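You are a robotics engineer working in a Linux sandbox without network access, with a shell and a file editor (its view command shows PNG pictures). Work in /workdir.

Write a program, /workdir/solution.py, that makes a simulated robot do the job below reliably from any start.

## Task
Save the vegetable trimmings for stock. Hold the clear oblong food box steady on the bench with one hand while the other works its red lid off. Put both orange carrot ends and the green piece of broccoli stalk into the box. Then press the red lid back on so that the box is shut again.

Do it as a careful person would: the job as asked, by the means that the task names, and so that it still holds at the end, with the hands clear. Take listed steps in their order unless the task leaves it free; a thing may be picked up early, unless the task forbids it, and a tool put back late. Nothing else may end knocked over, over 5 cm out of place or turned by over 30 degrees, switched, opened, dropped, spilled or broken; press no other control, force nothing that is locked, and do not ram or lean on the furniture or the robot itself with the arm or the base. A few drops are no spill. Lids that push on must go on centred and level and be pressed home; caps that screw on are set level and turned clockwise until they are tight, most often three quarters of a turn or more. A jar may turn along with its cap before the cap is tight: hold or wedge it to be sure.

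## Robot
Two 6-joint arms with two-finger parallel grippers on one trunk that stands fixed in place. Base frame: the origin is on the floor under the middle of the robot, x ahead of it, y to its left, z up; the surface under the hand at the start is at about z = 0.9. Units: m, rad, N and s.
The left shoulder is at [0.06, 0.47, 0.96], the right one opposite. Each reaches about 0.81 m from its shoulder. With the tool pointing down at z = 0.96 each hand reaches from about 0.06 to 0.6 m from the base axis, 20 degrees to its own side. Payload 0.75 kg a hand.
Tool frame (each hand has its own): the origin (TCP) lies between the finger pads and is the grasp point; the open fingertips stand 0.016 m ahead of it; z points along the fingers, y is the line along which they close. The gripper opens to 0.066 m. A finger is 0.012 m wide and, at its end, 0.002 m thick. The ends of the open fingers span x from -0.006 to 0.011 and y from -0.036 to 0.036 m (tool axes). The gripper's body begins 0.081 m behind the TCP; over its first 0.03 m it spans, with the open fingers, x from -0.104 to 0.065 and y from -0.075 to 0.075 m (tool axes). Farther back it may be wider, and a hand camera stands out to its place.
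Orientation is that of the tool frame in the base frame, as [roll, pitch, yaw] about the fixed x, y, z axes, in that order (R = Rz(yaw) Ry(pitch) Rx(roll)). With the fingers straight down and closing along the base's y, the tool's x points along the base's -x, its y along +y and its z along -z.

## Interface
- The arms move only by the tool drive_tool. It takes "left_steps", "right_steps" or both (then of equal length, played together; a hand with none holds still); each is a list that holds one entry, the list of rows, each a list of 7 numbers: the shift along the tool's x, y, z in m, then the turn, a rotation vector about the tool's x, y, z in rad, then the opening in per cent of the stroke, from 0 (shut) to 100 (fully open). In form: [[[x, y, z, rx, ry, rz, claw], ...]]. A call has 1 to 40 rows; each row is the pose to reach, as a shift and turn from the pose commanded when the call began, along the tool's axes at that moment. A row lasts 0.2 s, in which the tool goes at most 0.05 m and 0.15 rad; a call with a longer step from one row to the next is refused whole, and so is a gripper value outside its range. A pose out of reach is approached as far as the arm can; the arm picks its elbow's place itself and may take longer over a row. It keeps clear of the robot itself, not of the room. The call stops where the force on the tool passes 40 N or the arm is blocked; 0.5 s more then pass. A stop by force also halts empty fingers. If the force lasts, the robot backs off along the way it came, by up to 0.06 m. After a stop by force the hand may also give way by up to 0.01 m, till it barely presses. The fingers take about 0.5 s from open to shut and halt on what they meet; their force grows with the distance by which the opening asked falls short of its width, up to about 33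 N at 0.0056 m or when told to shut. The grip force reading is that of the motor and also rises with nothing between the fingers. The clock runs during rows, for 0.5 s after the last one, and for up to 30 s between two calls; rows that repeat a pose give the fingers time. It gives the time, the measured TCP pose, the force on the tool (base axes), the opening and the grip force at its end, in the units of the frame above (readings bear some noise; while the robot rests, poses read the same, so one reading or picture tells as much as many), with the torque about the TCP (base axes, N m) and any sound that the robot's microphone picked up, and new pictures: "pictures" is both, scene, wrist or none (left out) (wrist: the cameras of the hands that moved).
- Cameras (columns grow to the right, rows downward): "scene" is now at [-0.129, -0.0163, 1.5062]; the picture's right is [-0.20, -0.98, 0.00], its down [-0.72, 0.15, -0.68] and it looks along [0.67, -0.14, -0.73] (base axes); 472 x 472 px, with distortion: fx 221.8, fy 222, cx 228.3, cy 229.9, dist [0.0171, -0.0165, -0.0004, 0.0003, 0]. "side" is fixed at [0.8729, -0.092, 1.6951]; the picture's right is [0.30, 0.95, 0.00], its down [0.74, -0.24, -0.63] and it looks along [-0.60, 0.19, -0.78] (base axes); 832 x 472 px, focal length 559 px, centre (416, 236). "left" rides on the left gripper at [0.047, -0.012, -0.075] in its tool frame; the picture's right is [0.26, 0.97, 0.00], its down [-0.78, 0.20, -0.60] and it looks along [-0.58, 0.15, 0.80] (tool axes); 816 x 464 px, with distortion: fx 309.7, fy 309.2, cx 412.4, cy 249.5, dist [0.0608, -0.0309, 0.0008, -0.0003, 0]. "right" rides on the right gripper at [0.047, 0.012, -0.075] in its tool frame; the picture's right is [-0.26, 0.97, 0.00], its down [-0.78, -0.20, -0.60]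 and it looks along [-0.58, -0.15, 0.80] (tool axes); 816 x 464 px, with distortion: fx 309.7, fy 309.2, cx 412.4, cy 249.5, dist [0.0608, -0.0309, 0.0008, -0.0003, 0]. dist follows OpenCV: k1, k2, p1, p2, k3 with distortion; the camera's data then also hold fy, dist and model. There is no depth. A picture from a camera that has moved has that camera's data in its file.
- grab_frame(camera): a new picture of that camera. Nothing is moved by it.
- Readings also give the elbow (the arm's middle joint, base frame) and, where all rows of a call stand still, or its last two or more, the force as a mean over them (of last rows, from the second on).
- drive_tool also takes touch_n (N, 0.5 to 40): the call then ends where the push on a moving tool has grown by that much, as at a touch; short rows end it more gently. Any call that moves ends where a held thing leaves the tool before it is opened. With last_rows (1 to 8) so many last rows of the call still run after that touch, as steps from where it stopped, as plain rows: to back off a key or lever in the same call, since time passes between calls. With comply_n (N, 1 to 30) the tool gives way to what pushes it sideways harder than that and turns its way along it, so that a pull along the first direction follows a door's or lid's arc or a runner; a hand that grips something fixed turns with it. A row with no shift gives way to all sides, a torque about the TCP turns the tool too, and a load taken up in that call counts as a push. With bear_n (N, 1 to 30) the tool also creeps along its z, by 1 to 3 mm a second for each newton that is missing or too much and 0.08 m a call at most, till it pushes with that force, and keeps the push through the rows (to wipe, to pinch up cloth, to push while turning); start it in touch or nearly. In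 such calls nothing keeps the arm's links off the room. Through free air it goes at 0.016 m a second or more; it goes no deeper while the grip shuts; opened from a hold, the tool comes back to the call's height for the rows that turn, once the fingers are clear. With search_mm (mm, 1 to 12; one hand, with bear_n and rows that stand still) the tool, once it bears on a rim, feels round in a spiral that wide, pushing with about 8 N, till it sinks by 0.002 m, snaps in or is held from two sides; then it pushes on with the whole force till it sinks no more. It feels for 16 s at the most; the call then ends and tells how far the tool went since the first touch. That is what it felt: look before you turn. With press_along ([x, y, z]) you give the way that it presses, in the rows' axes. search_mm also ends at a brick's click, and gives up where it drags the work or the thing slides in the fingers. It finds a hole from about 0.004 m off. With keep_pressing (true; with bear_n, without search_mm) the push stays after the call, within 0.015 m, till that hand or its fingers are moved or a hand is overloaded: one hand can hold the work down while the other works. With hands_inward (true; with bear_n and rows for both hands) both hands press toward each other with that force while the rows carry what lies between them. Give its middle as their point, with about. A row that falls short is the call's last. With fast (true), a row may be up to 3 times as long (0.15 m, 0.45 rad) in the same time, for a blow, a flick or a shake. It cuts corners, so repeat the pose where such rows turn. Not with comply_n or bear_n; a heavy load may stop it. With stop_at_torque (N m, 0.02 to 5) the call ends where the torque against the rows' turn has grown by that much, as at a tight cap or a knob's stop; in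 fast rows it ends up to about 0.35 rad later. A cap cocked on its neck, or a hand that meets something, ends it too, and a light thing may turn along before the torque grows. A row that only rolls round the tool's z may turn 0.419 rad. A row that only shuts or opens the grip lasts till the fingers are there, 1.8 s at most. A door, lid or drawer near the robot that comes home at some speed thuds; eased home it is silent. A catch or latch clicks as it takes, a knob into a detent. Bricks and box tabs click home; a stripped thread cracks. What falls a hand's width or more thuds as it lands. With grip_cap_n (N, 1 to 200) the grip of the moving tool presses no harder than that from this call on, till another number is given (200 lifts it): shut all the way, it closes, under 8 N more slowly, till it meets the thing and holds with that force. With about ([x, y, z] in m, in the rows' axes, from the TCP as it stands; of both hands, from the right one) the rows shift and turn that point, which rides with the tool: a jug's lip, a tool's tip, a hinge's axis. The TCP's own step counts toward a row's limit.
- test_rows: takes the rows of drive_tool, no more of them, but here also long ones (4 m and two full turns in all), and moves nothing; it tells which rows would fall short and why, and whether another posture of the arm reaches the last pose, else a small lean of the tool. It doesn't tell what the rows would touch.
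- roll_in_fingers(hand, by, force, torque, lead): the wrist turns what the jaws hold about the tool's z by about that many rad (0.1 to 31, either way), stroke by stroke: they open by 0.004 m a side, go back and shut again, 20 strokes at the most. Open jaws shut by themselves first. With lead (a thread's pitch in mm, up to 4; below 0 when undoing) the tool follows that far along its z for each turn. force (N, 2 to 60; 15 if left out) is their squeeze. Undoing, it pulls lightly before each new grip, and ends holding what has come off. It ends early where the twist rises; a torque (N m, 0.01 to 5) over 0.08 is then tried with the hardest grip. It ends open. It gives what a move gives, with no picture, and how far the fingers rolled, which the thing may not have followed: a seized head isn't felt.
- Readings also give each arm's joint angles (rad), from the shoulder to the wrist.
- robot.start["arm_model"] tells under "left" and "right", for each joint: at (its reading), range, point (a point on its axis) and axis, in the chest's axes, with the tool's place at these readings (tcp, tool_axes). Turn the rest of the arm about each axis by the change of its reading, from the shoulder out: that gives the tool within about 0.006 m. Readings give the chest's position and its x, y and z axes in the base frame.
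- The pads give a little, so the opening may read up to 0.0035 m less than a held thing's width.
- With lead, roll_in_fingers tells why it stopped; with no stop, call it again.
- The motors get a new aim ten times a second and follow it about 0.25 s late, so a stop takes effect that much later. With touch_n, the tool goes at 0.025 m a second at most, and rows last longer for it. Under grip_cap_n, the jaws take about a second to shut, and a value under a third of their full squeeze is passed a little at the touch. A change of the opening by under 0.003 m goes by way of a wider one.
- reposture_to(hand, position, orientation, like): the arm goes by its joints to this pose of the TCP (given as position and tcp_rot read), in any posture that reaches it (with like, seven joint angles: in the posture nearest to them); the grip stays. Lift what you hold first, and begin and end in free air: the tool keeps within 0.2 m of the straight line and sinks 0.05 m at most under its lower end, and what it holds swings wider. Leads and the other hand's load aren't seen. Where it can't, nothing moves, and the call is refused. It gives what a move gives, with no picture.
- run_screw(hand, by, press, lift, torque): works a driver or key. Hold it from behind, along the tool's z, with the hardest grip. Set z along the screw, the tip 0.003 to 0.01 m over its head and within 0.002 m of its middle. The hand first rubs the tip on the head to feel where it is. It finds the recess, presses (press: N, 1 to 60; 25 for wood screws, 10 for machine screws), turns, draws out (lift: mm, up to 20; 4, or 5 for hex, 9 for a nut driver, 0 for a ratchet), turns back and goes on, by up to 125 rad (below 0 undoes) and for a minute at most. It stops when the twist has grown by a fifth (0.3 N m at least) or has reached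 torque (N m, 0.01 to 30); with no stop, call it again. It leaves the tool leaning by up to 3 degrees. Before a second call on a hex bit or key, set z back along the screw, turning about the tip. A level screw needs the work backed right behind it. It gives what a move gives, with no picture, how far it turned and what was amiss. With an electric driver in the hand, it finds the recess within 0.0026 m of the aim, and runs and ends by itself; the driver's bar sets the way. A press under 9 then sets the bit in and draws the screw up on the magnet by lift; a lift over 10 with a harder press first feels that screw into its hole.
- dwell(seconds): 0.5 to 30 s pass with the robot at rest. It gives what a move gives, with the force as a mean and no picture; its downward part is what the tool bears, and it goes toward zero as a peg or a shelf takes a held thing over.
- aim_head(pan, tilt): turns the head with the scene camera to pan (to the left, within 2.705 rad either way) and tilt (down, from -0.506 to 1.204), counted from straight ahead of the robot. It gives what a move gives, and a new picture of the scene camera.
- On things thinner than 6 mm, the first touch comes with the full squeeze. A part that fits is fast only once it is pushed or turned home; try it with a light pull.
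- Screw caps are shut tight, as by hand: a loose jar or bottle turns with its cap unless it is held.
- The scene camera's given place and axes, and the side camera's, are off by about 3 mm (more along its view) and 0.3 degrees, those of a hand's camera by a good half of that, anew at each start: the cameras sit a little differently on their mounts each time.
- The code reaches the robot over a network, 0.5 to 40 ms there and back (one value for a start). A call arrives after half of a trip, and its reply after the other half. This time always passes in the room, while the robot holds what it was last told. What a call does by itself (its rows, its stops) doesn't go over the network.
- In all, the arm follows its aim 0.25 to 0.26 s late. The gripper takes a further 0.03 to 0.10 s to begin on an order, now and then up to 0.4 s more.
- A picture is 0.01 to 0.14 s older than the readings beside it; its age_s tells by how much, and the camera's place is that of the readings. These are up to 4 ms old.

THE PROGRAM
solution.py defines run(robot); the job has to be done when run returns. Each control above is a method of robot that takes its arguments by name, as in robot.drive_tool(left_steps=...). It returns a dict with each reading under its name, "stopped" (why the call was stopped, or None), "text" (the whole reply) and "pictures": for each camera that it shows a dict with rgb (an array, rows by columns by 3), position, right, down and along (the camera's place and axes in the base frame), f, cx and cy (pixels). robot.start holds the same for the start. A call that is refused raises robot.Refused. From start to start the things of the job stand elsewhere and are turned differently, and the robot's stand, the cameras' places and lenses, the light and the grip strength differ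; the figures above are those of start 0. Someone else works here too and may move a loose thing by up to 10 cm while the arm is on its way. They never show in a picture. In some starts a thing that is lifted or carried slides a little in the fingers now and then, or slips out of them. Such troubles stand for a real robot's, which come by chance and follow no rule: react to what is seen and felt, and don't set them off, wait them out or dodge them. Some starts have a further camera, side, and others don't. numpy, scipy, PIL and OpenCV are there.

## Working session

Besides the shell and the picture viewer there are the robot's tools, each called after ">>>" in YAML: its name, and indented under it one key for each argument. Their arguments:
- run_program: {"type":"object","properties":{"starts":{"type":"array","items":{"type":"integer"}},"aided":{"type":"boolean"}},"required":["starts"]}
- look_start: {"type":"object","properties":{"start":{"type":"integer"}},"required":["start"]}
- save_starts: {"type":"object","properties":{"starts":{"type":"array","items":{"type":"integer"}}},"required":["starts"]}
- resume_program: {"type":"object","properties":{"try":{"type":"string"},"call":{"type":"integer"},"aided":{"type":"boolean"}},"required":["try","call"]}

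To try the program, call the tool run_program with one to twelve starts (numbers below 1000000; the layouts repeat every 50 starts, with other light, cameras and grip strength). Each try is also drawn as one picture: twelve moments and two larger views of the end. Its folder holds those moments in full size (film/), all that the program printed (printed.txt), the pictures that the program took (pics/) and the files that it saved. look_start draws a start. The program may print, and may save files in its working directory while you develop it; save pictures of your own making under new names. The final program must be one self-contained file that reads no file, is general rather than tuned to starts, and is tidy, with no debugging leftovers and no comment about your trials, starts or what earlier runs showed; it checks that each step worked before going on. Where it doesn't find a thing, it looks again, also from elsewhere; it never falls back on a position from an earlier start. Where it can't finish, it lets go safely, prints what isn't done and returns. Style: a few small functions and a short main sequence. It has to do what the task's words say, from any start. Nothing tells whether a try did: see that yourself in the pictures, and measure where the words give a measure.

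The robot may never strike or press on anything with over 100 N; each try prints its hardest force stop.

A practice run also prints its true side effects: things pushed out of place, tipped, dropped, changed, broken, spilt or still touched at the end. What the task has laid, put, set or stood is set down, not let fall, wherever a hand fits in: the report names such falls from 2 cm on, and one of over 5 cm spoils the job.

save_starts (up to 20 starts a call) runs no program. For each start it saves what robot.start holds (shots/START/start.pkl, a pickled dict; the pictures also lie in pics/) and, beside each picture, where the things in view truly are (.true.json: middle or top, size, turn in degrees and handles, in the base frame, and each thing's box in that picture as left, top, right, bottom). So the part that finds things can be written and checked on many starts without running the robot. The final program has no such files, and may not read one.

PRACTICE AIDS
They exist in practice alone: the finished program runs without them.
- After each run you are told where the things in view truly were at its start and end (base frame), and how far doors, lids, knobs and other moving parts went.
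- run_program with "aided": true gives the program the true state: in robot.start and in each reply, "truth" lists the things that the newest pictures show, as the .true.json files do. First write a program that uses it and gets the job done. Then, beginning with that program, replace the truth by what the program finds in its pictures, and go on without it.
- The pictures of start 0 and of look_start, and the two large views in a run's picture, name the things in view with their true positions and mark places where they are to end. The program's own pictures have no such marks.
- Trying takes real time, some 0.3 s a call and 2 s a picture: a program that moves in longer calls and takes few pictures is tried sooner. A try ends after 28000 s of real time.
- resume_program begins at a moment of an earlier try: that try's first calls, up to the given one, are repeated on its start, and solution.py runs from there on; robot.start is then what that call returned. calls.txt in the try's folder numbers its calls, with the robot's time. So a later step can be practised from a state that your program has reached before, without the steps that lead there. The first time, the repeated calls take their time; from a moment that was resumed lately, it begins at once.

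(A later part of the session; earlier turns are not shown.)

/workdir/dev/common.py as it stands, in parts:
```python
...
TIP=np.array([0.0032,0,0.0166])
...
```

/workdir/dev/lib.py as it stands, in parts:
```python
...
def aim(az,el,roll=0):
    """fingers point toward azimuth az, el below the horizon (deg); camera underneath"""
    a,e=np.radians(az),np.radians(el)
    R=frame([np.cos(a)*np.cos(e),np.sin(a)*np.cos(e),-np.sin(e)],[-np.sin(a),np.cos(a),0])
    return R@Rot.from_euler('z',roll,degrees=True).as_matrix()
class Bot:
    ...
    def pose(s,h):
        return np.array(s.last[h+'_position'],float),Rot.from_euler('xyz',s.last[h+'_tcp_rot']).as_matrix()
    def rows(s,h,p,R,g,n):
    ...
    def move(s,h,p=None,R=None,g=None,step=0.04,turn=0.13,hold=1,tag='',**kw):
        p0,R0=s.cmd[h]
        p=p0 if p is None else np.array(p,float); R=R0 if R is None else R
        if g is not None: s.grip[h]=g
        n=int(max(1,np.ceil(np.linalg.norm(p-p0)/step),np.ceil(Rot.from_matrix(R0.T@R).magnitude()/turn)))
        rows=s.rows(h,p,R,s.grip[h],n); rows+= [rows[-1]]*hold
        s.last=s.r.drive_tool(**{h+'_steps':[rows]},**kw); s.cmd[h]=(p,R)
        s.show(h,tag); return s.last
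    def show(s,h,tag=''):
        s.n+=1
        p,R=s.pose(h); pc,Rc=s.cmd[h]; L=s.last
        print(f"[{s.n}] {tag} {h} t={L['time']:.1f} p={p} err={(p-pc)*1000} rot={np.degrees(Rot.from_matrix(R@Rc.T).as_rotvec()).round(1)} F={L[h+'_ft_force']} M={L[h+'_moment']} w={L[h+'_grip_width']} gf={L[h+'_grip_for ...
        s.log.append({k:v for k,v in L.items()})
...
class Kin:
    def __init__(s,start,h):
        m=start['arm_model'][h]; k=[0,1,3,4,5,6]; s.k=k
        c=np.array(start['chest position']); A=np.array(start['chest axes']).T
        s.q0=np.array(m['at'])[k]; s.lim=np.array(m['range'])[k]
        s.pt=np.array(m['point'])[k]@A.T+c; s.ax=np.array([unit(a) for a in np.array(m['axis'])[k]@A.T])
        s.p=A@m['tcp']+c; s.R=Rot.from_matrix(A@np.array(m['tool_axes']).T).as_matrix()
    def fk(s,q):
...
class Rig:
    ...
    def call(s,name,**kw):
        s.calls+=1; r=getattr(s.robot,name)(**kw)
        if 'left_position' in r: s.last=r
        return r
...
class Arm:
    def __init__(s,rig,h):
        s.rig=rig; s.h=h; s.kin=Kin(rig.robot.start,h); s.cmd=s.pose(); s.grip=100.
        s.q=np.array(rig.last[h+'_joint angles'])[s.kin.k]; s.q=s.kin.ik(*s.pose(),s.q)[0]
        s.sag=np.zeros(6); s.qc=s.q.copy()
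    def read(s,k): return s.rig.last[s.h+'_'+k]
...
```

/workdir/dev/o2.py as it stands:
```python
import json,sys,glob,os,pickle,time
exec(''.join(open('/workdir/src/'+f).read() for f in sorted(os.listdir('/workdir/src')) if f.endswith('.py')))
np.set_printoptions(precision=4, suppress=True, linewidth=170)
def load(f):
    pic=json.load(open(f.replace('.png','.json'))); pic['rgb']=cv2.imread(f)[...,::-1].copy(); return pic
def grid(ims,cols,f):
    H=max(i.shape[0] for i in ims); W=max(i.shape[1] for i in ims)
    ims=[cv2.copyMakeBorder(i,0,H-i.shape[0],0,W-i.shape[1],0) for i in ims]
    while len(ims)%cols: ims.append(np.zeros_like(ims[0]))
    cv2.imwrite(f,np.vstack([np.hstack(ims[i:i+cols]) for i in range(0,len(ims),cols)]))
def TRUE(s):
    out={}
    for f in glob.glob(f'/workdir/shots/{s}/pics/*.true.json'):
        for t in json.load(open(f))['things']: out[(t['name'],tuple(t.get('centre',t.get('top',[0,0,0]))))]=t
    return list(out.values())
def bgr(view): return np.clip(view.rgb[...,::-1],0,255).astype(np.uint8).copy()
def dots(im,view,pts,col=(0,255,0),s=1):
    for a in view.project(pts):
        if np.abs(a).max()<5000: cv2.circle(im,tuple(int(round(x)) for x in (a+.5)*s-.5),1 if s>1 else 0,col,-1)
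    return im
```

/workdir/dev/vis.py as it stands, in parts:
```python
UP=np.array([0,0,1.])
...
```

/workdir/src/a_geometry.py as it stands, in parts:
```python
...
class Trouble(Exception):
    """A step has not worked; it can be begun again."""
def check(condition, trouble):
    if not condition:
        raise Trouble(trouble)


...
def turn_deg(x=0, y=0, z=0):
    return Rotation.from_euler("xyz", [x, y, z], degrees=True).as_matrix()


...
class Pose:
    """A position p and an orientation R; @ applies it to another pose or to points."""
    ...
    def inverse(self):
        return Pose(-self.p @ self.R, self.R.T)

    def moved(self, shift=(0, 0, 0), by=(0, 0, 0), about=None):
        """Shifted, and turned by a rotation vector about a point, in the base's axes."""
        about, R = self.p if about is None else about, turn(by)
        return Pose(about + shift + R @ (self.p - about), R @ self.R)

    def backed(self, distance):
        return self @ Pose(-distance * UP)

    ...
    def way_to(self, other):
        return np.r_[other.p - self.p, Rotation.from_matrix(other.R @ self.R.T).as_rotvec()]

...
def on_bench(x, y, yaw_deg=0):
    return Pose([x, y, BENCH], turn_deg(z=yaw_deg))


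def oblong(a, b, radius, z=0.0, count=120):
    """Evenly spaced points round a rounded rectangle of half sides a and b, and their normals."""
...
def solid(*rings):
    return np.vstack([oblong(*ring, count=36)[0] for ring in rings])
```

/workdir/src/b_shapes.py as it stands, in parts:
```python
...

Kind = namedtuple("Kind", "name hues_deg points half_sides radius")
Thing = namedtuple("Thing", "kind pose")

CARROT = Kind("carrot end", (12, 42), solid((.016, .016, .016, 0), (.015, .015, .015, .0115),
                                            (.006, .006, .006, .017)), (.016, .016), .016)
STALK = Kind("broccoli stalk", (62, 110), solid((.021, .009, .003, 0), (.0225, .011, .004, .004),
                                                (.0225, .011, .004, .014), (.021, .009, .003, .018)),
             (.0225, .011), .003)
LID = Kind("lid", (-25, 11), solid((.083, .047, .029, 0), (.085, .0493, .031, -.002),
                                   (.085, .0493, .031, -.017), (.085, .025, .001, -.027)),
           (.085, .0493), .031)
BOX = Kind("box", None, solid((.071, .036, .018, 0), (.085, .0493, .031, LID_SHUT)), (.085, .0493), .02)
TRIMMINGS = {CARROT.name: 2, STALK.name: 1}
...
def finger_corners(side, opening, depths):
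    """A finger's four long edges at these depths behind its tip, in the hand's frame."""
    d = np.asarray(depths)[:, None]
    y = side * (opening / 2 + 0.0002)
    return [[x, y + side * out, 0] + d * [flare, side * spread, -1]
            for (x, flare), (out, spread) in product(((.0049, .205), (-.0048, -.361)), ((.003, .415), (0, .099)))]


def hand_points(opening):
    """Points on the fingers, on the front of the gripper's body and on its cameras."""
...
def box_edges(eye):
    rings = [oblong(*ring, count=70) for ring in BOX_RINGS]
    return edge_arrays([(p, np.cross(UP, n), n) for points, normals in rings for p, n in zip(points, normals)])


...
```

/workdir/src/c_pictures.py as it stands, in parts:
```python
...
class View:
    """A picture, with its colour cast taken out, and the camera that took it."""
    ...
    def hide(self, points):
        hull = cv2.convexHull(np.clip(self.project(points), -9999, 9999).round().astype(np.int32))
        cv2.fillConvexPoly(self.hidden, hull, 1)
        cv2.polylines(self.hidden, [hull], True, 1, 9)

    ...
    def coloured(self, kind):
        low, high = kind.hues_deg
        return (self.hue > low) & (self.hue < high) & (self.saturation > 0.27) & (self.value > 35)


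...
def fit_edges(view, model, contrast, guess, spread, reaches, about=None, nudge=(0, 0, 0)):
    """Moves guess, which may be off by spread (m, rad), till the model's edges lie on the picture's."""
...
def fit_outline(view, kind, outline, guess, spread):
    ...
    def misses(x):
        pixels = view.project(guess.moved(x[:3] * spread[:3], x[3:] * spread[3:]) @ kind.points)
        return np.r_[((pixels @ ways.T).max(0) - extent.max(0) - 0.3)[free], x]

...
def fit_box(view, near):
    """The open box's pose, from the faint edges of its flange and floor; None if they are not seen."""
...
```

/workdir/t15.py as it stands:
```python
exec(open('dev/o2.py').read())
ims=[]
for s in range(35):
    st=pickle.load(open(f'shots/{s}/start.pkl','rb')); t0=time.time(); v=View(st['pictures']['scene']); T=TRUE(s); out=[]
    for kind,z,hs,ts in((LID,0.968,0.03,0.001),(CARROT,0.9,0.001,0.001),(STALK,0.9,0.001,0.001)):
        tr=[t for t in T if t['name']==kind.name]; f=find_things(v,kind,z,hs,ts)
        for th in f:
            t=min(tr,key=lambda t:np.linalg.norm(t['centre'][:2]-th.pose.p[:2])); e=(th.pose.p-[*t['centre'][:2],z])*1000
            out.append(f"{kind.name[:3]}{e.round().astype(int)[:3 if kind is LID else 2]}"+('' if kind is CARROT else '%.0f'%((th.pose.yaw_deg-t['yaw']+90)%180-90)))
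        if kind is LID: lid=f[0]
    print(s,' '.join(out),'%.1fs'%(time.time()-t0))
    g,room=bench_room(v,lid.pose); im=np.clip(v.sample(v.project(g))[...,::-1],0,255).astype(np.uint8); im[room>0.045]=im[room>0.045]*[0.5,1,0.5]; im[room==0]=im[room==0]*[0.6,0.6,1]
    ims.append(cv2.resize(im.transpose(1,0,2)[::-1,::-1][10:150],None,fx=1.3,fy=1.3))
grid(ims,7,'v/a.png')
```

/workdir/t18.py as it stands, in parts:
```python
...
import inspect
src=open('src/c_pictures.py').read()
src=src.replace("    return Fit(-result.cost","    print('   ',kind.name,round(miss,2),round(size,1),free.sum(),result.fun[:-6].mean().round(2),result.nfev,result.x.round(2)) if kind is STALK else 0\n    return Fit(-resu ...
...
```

```bash
cd /workdir
cat > src/d_arms.py <<'EOF'
# -------------------------------------------------------------------------------------- arms

JOINTS = [0, 1, 3, 4, 5, 6]                                      # the readings of the six joints that move
DEAD_BAND = np.array([2.5, 15.5, 5.5, 2.5, 3.0, 2.0]) * 1e-3     # friction stops each joint this far short
ERROR_SPREAD = np.r_[np.radians([1.5, 1.5, 1.5, 4, 3, 3]), 0.008, 0.008, 0.005]     # joints, then shoulder
ELBOW, WRIST = 2, 4


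def orientation(axes):
    return Rotation.from_matrix(np.transpose(axes)).as_matrix()


class Chain:
    """An arm's kinematics, from the joints to the fingertips."""

    def __init__(self, start, name):
        model = {key: np.array(value) for key, value in start["arm_model"][name].items()}
        chest = Pose(start["chest position"], orientation(start["chest axes"]))
        self.zero, self.points = model["at"][JOINTS], chest @ model["point"][JOINTS]
        axes = model["axis"][JOINTS] @ chest.R.T
        self.axes = axes / np.linalg.norm(axes, axis=1, keepdims=True)
        self.tips = chest @ Pose(model["tcp"], orientation(model["tool_axes"])) @ Pose(TIP)
        self.low, self.high = model["range"][JOINTS].T + [[0.08], [-0.08]]
        self.low[[ELBOW, WRIST]] = 0.5, 0.12      # the arm is not stretched, nor its wrist straight

    def forward(self, q):
        link, axes, points = Pose(), [], []
        for axis, point, angle in zip(self.axes, self.points, q - self.zero):
            axes.append(link.R @ axis)
            points.append(link @ point)
            link = link @ Pose().moved(by=axis * angle, about=point)
        tips = link @ self.tips
        return tips, np.vstack([np.cross(axes, tips.p - points).T, np.transpose(axes)])

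    def solve(self, pose, q):
        """Joint angles near q that give the pose, or None."""
        for _ in range(40):
            tips, jacobian = self.forward(q)
            miss = tips.way_to(pose)
            if np.abs(miss).max() < 2e-5:
                return q
            step = np.linalg.solve(jacobian.T @ jacobian + 1e-6 * np.eye(6), jacobian.T @ miss)
            q = q + step * min(1, 0.4 / np.abs(step).max())
        return None

    def posture(self, pose):
        """Joint angles that give the pose with the elbow up and room to spare, or None."""
        heading = np.arctan2(*(pose.p - self.points[0])[1::-1])
        q = self.solve(pose, np.array([heading, 0, 1.5, 0, 1.2, 0]))
        if q is None:
            return None
        if q[WRIST] < 0:
            q = self.solve(pose, q * [1, 1, 1, 1, -1, 1] + [0, 0, 0, np.pi, 0, np.pi])
        q = None if q is None else (q + np.pi) % (2 * np.pi) - np.pi
        return q if q is not None and (q > self.low).all() and (q < self.high).all() else None


class Hand:
    """One arm. Its poses are true ones: errors holds what its readings have been found to be off by."""

    def __init__(self, rig, name):
        self.rig, self.name, self.chain = rig, name, Chain(rig.robot.start, name)
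        self.shoulder = Pose(self.chain.points[0])
        self.errors, self.calibrated = np.zeros(9), False
        self.mount, self.mount_share = None, 0
        self.opening, self.sag, self.command = STROKE, np.zeros(6), self.read_pose()
        self.read_joints()

    def reading(self, key):
        return self.rig.reply[f"{self.name}_{key}"]

    def read_pose(self):
        return Pose(self.reading("position"), Rotation.from_euler("xyz", self.reading("tcp_rot")).as_matrix()) @ Pose(TIP)

    def read_joints(self):
        rounded = np.array(self.reading("joint angles"))[JOINTS]
        exact = self.chain.solve(self.read_pose(), rounded)
        self.q = rounded if exact is None else exact

    def pose_at(self, q, errors=None):
        errors = self.errors if errors is None else errors
        return self.chain.forward(q + errors[:6])[0].moved(errors[6:])

    @property
    def pose(self):
        return self.pose_at(self.q)

    @property
    def width(self):
        return self.reading("grip_width")

    def posture(self, pose):
        q = self.chain.posture(pose.moved(-self.errors[6:]))
        return None if q is None else q - self.errors[:6]

    def reaches(self, *poses):
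        return all(self.posture(pose) is not None for pose in poses)

    def leaning(self, pose):
        """The pose with the hand leant toward the shoulder as far as it takes to reach it."""
        axis = np.cross(pose.p - self.shoulder.p, UP)
        for angle in np.radians(range(0, 50, 3)):
            leant = pose.moved(by=axis / np.linalg.norm(axis) * angle)
            if self.reaches(leant):
                return leant
        raise Trouble(f"the {self.name} hand cannot reach its place")

    def drive(self, poses, **options):
        """Commands these poses one after the other, in as many rows as they take."""
        steps = []
        for before, after in zip([self.command] + poses, poses):
            way = before.way_to(after)
            count = 1 + int(max(np.linalg.norm(way[:3]) / 0.042, np.linalg.norm(way[3:]) / 0.13))
            steps += [before.moved(*np.split(way * (i + 1) / count, 2)) for i in range(count)]
        for first in range(0, len(steps), 40):
            part, tcp = steps[first:first + 40], self.command @ Pose(-TIP)
            rows = [[*Pose().way_to(tcp.inverse() @ step @ Pose(-TIP)).tolist(), 100 * self.opening / STROKE] for step in part]
            stopped = self.rig.call("drive_tool", **{f"{self.name}_steps": [rows]}, **options)["stopped"]
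            self.command = self.read_pose() if stopped else part[-1]
            self.read_joints()
            check(not stopped, f"the {self.name} hand was stopped: {stopped}")

    def path_to(self, goal, step):
        """Joint angles along the straight line to goal; a wide turn goes the way of the joints."""
        start, end = self.pose, self.posture(goal)
        check(end is not None, f"the {self.name} hand cannot reach its place")
        way, swing = start.way_to(goal), end - self.q
        count = 1 + int(max(np.linalg.norm(way[:3]) / step, np.abs(swing).max() / 0.11))
        path = []
        for share in np.arange(1, count + 1) / count:
            q, pose = self.q + swing * share + self.errors[:6], start.moved(*np.split(way * share, 2))
            if np.abs(swing).max() > 1:
                pose = Pose(pose.p, self.chain.forward(q)[0].R)
            exact = self.chain.solve(pose.moved(-self.errors[6:]), q)
            path.append((q if exact is None else exact) - self.errors[:6])
        return path

    def go(self, goal, step=0.03, touching=False):
        """Goes to goal, aiming past it by each joint's sag and dead band."""
        start, path = self.q, self.path_to(goal, step)
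        aimed, signs, commands = self.chain.solve(self.command, start), np.zeros(6), []
        lead = self.sag if aimed is None else aimed - start
        for before, q in zip([start] + path, path):
            turning = np.abs(q - before) > 0.0015 / len(path)
            signs = np.where(turning, np.sign(q - before), signs)
            lead = np.where(turning, self.sag + signs * DEAD_BAND, lead)
            commands.append(self.chain.forward(q + lead)[0])
        self.drive(commands)
        if not touching:
            lag = path[-1] + lead - self.q
            self.sag = np.where(np.abs(self.q - start) > 0.004, lag - signs * DEAD_BAND,
                                np.clip(self.sag, lag - DEAD_BAND, lag + DEAD_BAND))

    def shove(self, shift):
        """Shifts the command, whatever the hand meets."""
        self.drive([self.command.moved(shift)])

    def jaws(self, opening, force=200, rows=3):
        self.opening = float(min(opening, STROKE))
        self.drive([self.command] * rows, grip_cap_n=force)

    def look(self):
        """A new view from the hand. The open fingertips in it tell how the camera truly sits."""
        view, pose = self.rig.view(self.name), self.pose
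        if self.mount is None:
            self.mount = self.read_pose().inverse() @ view.pose
        view.pose = pose @ self.mount
        if self.mount_share < 0.97 and self.width > STROKE - 0.001:
            fit = fit_edges(view, finger_edges, leaves_dark, pose, [0.002] * 3 + [0.004] * 3, (20, 12, 6, 3), view.pose.p)
            if fit.share > max(self.mount_share, 0.6):
                self.mount, self.mount_share = fit.pose.inverse() @ view.pose, fit.share
                view.pose = pose @ self.mount
        for side in (1, -1):
            view.hide(pose @ np.vstack(finger_corners(side, self.width, (0, 0.03, 0.06))))
        return view

    def learn_errors(self, sightings, lid):
        """Fits the errors to sightings (joint angles, pose from the camera) of the lid; gives the worst miss."""
        def misses(errors):
            ways = [lid.way_to(self.pose_at(q, errors) @ self.mount @ seen) for q, seen in sightings]
            return np.r_[np.ravel(ways / np.repeat([0.0012, 0.02], 3)), errors / ERROR_SPREAD]

        result = least_squares(misses, self.errors, x_scale=ERROR_SPREAD, loss="soft_l1", f_scale=2)
        self.errors = result.x
        return np.abs(result.fun[:-9]).max()
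EOF
cat > t19.py <<'EOF'
exec(open('dev/o2.py').read())
ns={}; exec(open('dev/lib.py').read(),ns)
for a in((0,90,0),(180,65,180),(23,35,0),(90,50,37)): print(np.abs(aim(*a)-ns['aim'](*a)).max())
class RR: pass
st=pickle.load(open('shots/0/start.pkl','rb')); rig=RR(); rig.robot=RR(); rig.robot.start=st; rig.reply=st
R=Hand(rig,'right'); L=Hand(rig,'left'); print(R.q,R.pose.p,R.read_pose().p)
for x,y in((.31,-.084),(.46,-.084),(.31,-.257),(.46,-.257),(.38,-.17)):
    lid=Pose([x,y,.968],turn_deg(z=-90)); t=time.time()
    print(x,y,'pinch',R.posture(lid@Pose([-.038,-.0435,0],aim(180,65,180))),R.posture(lid@Pose([-.038,.0435,0],aim(180,65,180))))
    for side in(1,-1):
        g=lid@Pose([-.0565,-.0056*side,-.0612],aim(23*side,35)); print('    hold',side,L.posture(g),L.posture(g.backed(.05).moved([0,0,.05])))
    print(time.time()-t)
EOF
python3 t19.py
```

```text
6.123233995736766e-17
1.1102230246251565e-16
2.220446049250313e-16
3.3306690738754696e-16
[ 0.8535 -0.0251  1.2279  0.0024  1.9481  0.8517] [ 0.2732 -0.2212  1.153 ] [ 0.2732 -0.2212  1.153 ]
0.31 -0.084 pinch [1.0107 0.143  1.7179 0.286  0.9239 2.4485] [0.843  0.3116 1.4765 0.3323 1.0428 2.2893]
    hold 1 None [ 1.0784  0.0534  2.0187  0.5858  0.1344 -0.6346]
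    hold -1 [ 0.8032  0.5506  1.5475  1.1524  0.9693 -1.839 ] [ 0.7198  0.3946  1.5224  1.0431  1.1194 -1.6927]
0.01695394515991211
0.46 -0.084 pinch [0.7461 0.4672 1.232  0.3464 1.1584 2.2214] [0.6391 0.7884 0.6708 0.351  1.4204 2.2018]
    hold 1 [ 0.8005  0.5542  1.541   1.2001  0.322  -1.4011] [ 0.7661  0.3254  1.6315  0.9125  0.4179 -1.1095]
    hold -1 [ 0.6164  0.994   0.711   0.972   1.318  -1.5593] [ 0.5466  0.9171  0.5968  0.9493  1.4848 -1.4412]
0.013929605484008789
0.31 -0.257 pinch [ 0.6485 -0.2696  2.1888  0.4159  0.9891  2.0283] [ 0.4901 -0.0323  1.9399  0.4422  1.0618  1.8751]
    hold 1 [ 1.2378  0.7868  1.1099 -0.1965  0.292   0.2269] [ 1.2434  0.5467  1.27   -0.1682  0.3717  0.1988]
    hold -1 None None
0.022709369659423828
0.46 -0.257 pinch [0.4139 0.1447 1.7156 0.4418 1.1355 1.8243] [0.3395 0.4117 1.3214 0.4297 1.2814 1.8114]
    hold 1 None [ 0.9889  0.8469  0.7299  0.2522  0.6284 -0.3106]
    hold -1 None None
0.02977132797241211
0.38 -0.17 pinch [0.722  0.0794 1.8021 0.3883 0.9966 2.1223] [0.5903 0.2993 1.495  0.4004 1.1259 2.0263]
    hold 1 [ 1.0429  0.615   1.4305  0.6362  0.1742 -0.7025] [ 1.0314  0.3802  1.5454  0.4126  0.2839 -0.4781]
    hold -1 [ 0.8193  0.9707  0.7565  0.9675  1.1397 -1.4582] [ 0.7527  0.834   0.7541  0.9333  1.2745 -1.3787]
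0.01621270179748535
```

```bash
cd /workdir && cat > t20.py <<'EOF'
exec(open('dev/o2.py').read())
class RR: pass
def mk(s):
    st=pickle.load(open(f'shots/{s}/start.pkl','rb')); rig=RR(); rig.robot=RR(); rig.robot.start=st; rig.reply=st
    return Hand(rig,'left'),Hand(rig,'right')
skirt=np.vstack([oblong(.085,.0493,.031,z,200)[0] for z in(-.017,-.01,-.002)]); tab=np.array([[-.0847,y,z] for y in np.linspace(-.025,.025,26) for z in(-.027,-.02)])
for phi in(30,35,40,45,50):
    g=Pose([-.0565,-.0056,-.0612],aim(23,phi)); out=[]
    for op in(.066,.062):
      for side in(1,-1):
        E=np.array(finger_corners(side,op,np.linspace(0,.08,161))); P=np.vstack([E[i]*t+E[j]*(1-t) for i,j in((0,1),(0,2),(1,3),(2,3)) for t in np.linspace(0,1,8)]); P=g@P
        out+= [round(np.linalg.norm(P[:,None]-S,axis=-1).min()*1000,1) for S in(skirt,tab)]
    print(phi,out,'lowest',((g@hand_points(.066))[:,2].min()+.068).round(4))
for s in range(35):
    L,R=mk(s); c=[t for t in TRUE(s) if t['name']=='lid'][0]['centre']; lid=Pose([c[0],c[1],.968],turn_deg(z=-90)); L.chain.low[[2,4]]=0.3,0
    o=[]
    for side,phi in((1,35),(1,40),(-1,35)):
        q=L.posture(lid@Pose([-.0565,-.0056*side,-.0612],aim(23*side,phi))); o.append('-' if q is None else str(q[2:5].round(2)))
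    print(s,c[:2],*o)
EOF
python3 t20.py
```

```text
30 [np.float64(11.8), np.float64(5.7), np.float64(6.1), np.float64(30.9), np.float64(11.2), np.float64(5.1), np.float64(4.9), np.float64(28.9)] lowest 0.0016
35 [np.float64(8.1), np.float64(2.6), np.float64(2.9), np.float64(30.9), np.float64(7.5), np.float64(2.0), np.float64(1.4), np.float64(29.0)] lowest 0.0028
40 [np.float64(4.5), np.float64(0.9), np.float64(0.6), np.float64(31.0), np.float64(3.7), np.float64(0.9), np.float64(0.2), np.float64(29.0)] lowest 0.003
45 [np.float64(1.3), np.float64(0.4), np.float64(0.8), np.float64(31.0), np.float64(0.8), np.float64(0.4), np.float64(0.6), np.float64(29.0)] lowest 0.0033
50 [np.float64(0.3), np.float64(0.3), np.float64(0.7), np.float64(30.9), np.float64(0.3), np.float64(0.5), np.float64(0.5), np.float64(28.9)] lowest 0.0037
0 [0.36, -0.142] [1.61 1.03 0.11] [1.54 0.4  0.23] [1.07 1.03 1.06]
1 [0.31, -0.2] [ 1.45 -0.19  0.13] [ 1.37 -0.08  0.28] [0.97 1.   0.98]
2 [0.31, -0.251] [ 1.15 -0.2   0.27] [ 1.05 -0.12  0.43] -
3 [0.31, -0.129] [1.78 2.08 0.03] [1.71 0.17 0.14] [1.36 1.11 0.96]
4 [0.36, -0.124] [1.69 1.34 0.12] [1.62 0.53 0.2 ] [1.17 1.05 1.06]
5 [0.31, -0.183] [ 1.54 -0.16  0.09] [ 1.46 -0.05  0.24] [1.08 1.04 0.96]
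6 [0.36, -0.187] [1.4  0.38 0.16] [1.32 0.18 0.31] [0.76 0.96 1.1 ]
7 [0.36, -0.174] [1.47 0.52 0.14] [1.39 0.23 0.28] [0.87 0.99 1.08]
8 [0.36, -0.15] [1.58 0.88 0.12] [1.5  0.35 0.24] [1.03 1.02 1.07]
9 [0.31, -0.191] [ 1.5  -0.18  0.11] [ 1.42 -0.07  0.26] [1.03 1.02 0.97]
10 [0.324, -0.15] [1.66 0.74 0.05] [1.59 0.16 0.19] [1.2  1.07 0.98]
11 [0.36, -0.215] [1.25 0.18 0.22] [1.15 0.1  0.38] -
12 [0.46, -0.143] [1.29 0.83 0.32] [1.2  0.53 0.43] -
13 [0.31, -0.256] [ 1.12 -0.2   0.29] [ 1.01 -0.12  0.45] -
14 [0.31, -0.084] [1.96 2.49 0.11] [1.89 0.76 0.09] [1.55 1.15 0.97]
15 [0.41, -0.176] [1.31 0.62 0.24] [1.22 0.35 0.38] -
16 [0.31, -0.09] [1.93 2.49 0.1 ] [1.87 0.65 0.09] [1.52 1.15 0.97]
17 [0.31, -0.195] [ 1.48 -0.19  0.12] [ 1.4  -0.07  0.27] [1.   1.01 0.97]
18 [0.31, -0.182] [ 1.54 -0.15  0.09] [ 1.46 -0.05  0.24] [1.09 1.04 0.96]
19 [0.31, -0.196] [ 1.47 -0.19  0.12] [ 1.39 -0.08  0.27] [1.   1.01 0.97]
20 [0.31, -0.117] [1.83 2.36 0.05] [1.76 0.28 0.12] [1.42 1.13 0.96]
21 [0.31, -0.129] [1.78 2.11 0.03] [1.71 0.17 0.14] [1.36 1.11 0.95]
22 [0.31, -0.181] [ 1.55 -0.15  0.09] [ 1.47 -0.05  0.24] [1.09 1.04 0.96]
23 [0.31, -0.257] [ 1.11 -0.2   0.29] [ 1.   -0.12  0.46] -
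24 [0.31, -0.198] [ 1.46 -0.19  0.13] [ 1.38 -0.08  0.28] [0.98 1.01 0.98]
25 [0.31, -0.138] [1.74 1.54 0.02] [1.67 0.11 0.15] [1.32 1.1  0.95]
26 [0.31, -0.169] [ 1.6  -0.08  0.06] [ 1.53 -0.02  0.21] [1.16 1.06 0.96]
27 [0.31, -0.2] [ 1.45 -0.19  0.13] [ 1.37 -0.08  0.28] [0.97 1.   0.98]
28 [0.31, -0.197] [ 1.47 -0.19  0.12] [ 1.39 -0.08  0.28] [0.99 1.01 0.97]
29 [0.36, -0.139] [1.63 1.08 0.11] [1.55 0.42 0.22] [1.09 1.04 1.06]
30 [0.31, -0.186] [ 1.52 -0.17  0.1 ] [ 1.44 -0.06  0.25] [1.06 1.03 0.97]
31 [0.36, -0.154] [1.56 0.81 0.12] [1.48 0.33 0.25] [1.   1.02 1.07]
32 [0.31, -0.175] [ 1.57 -0.12  0.07] [ 1.5  -0.04  0.22] [1.13 1.05 0.96]
33 [0.36, -0.137] [1.63 1.12 0.11] [1.56 0.44 0.22] [1.1  1.04 1.06]
34 [0.36, -0.195] [1.36 0.31 0.18] [1.27 0.15 0.33] [0.69 0.95 1.11]
```

```bash
cd /workdir && python3 - <<'EOF'
import re
p='src/c_pictures.py'; s=open(p).read()
s=s.replace("""        return (self.hue > low) & (self.hue < high) & (self.saturation > 0.27) & (self.value > 35)""","""        return (self.hue > low) & (self.hue < high) & (self.saturation > kind.saturation) & (self.value > 25)""")
s=s.replace("- extent.max(0) - 0.3)[free]","- extent.max(0) - 0.4)[free]")
open(p,'w').write(s)
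p='src/b_shapes.py'; s=open(p).read()
s=s.replace('"name hues_deg points','"name hues_deg saturation points').replace('(12, 42), solid','(12, 42), 0.35, solid').replace('(-25, 11), solid','(-25, 11), 0.33, solid').replace('"box", None,','"box", None, None,')
s=s.replace("""(62, 110), solid((.021, .009, .003, 0), (.0225, .011, .004, .004),
                                                (.0225, .011, .004, .014), (.021, .009, .003, .018)),""","""(58, 110), 0.2, solid((.0197, .0082, .002, 0), (.0225, .011, .004, .003),
                                                     (.0225, .011, .004, .015), (.0197, .0082, .002, .018)),""")
open(p,'w').write(s)
EOF
python3 t15.py | cut -c1-170
cat > t21.py <<'EOF'
exec(open('dev/o2.py').read())
ims=[]
for n in ('061_right','062_right','063_right','064_right','065_right','060_left'):
    f=f'runs/015_start0/pics/{n}.png'; v=View(load(f)); t=time.time(); fit=fit_box(v,on_bench(.36,-.142,-90)); im=bgr(v)
    print(n,fit.hits,round(fit.share,2),fit.pose.p,round(fit.pose.yaw_deg,1),round(time.time()-t,1))
    im=np.clip((im.astype(float)-np.median(im))*2+128,0,255).astype(np.uint8)
    ims.append(dots(im,v,fit.pose@box_edges(0)[0],(0,0,255)))
grid(ims,2,'v/b.png')
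EOF
python3 t21.py
```

```text
0 lid[-4 -2 -2]-1 lid[433 441 -97]85 car[-6 -3] bro[-4 -2]5 bro[278 389]-72 0.2s
1 lid[-5  3  6]-0 lid[403 434 -73]84 car[0 2] car[2 1] bro[1 2]3 0.2s
2 lid[-4  7 -1]-0 lid[406 439 -78]85 car[-4  8] car[-2  8] bro[-3  6]-5 bro[284 429]-19 0.2s
3 lid[0 0 2]1 car[2 1] car[2 1] bro[0 1]6 bro[175 302]-31 0.2s
4 lid[-4  3  5]0 car[1 3] car[1 4] bro[1 3]-1 0.2s
5 lid[-3  2  2]-0 lid[407 435 -77]85 car[-1  1] car[-1  2] bro[-1  1]1 0.2s
6 lid[-2  4  9]-0 lid[427 441 -75]85 car[11  3] car[10  1] bro[9 3]-2 0.3s
7 lid[-2 -1  3]-1 car[ 2 -2] car[ 4 -2] car[ 448 -355] bro[ 3 -2]-7 bro[124 329]26 0.2s
8 lid[-2  4  3]0 lid[422 438 -83]83 car[3 2] car[4 3] bro[3 2]-1 0.2s
9 lid[-3  4  7]0 car[2 2] car[3 2] bro[1 2]0 0.2s
10 lid[2 4 2]1 car[4 3] car[4 3] bro[4 3]0 0.1s
11 lid[-2  4  3]-0 lid[412 435 -74]86 car[4 3] car[2 3] bro[3 3]3 0.2s
12 lid[-2  4  3]0 lid[418 438 -76]85 car[3 3] car[0 3] bro[1 3]-0 bro[295 480]79 0.2s
13 lid[-4  2  1]-0 lid[399 428 -71]85 car[0 0] car[-1  0] bro[-1  1]1 bro[284 427]9 0.2s
14 lid[-3 -1  9]1 car[5 0] car[ 7 -1] bro[5 0]3 0.1s
15 lid[-3 -4  0]-0 car[-2 -4] bro[-1 -5]5 0.1s
16 lid[-6  3  8]-0 lid[414 443 -75]84 car[3 4] car[3 3] bro[2 5]-1 0.2s
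17 lid[-6  2  3]0 lid[408 434 -80]85 car[-3  0] car[-4  0] bro[-3  0]-3 bro[151 515]2 0.2s
18 lid[-8  2  9]0 lid[411 435 -75]85 car[1 0] car[2 0] bro[1 0]0 0.1s
19 lid[-1 -1  5]-0 lid[404 424 -67]84 car[ 6 -4] car[ 5 -4] bro[ 5 -4]2 0.1s
20 lid[ 0 -1  6]0 lid[430 441 -87]84 car[ 6 -2] car[ 6 -3] bro[7 0]-1 bro[184 323]46 0.2s
21 lid[-9 -2  7]0 lid[ 525  489 -171]85 car[-2 -3] car[-2 -3] bro[-3 -3]-0 0.2s
22 lid[-4 -1  5]-0 lid[411 431 -76]83 car[ 3 -2] car[ 3 -3] bro[ 2 -2]-0 bro[288 370]8 0.2s
23 lid[-5 -1  3]0 lid[406 431 -78]84 car[-138  385] car[-2 -2] car[-2 -2] bro[-2 -1]-4 0.2s
24 lid[-7  3  0]1 lid[409 439 -88]87 car[-9  2] car[-7  5] bro[-8  1]-2 0.2s
25 lid[-7  1  2]-0 lid[ 436  444 -101]83 car[-5  0] car[-5  1] bro[-4  0]3 0.2s
26 lid[-4 -4 -2]-0 lid[422 433 -92]84 car[-4 -5] car[-6 -5] bro[ 89 519]-11 bro[-6 -6]10 0.2s
27 lid[-11  -1   9]0 lid[398 427 -70]84 car[-3 -4] car[-2 -4] bro[-4 -4]2 0.1s
28 lid[ 0 -7  1]-0 lid[422 426 -84]84 car[ 3 -8] car[ 2 -8] bro[ 1 -8]-3 0.3s
29 lid[0 5 3]-1 car[3 4] bro[3 4]-5 0.1s
30 lid[-3  3 11]0 lid[413 439 -68]85 car[9 4] car[8 1] bro[6 4]-1 0.2s
31 lid[2 0 4]1 lid[ 455  445 -106]83 car[6 0] car[ 8 -2] bro[ 6 -1]-0 0.2s
32 lid[-3  1  9]-0 lid[416 436 -73]85 car[6 0] car[10 -1] bro[5 0]-3 0.1s
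33 lid[-4 -3  9]0 lid[423 434 -80]83 car[ 5 -4] car[ 6 -5] bro[ 5 -3]3 0.2s
34 lid[-3  8  1]0 lid[424 444 -86]85 car[-1  8] car[0 8] bro[0 6]3 0.2s
061_right 133 0.73 [ 0.3575 -0.1396  0.8991] -92.4 0.5
062_right 94 0.53 [ 0.3574 -0.1418  0.8977] -90.5 0.5
063_right 74 0.51 [ 0.3462 -0.1629  0.9032] -90.1 0.5
064_right 123 0.59 [ 0.3852 -0.0932  0.9004] -95.7 0.5
065_right 67 0.43 [ 0.3719 -0.0008  0.8981] -117.3 0.5
060_left 66 0.63 [ 0.3747 -0.1637  0.9001] -89.8 0.5
```

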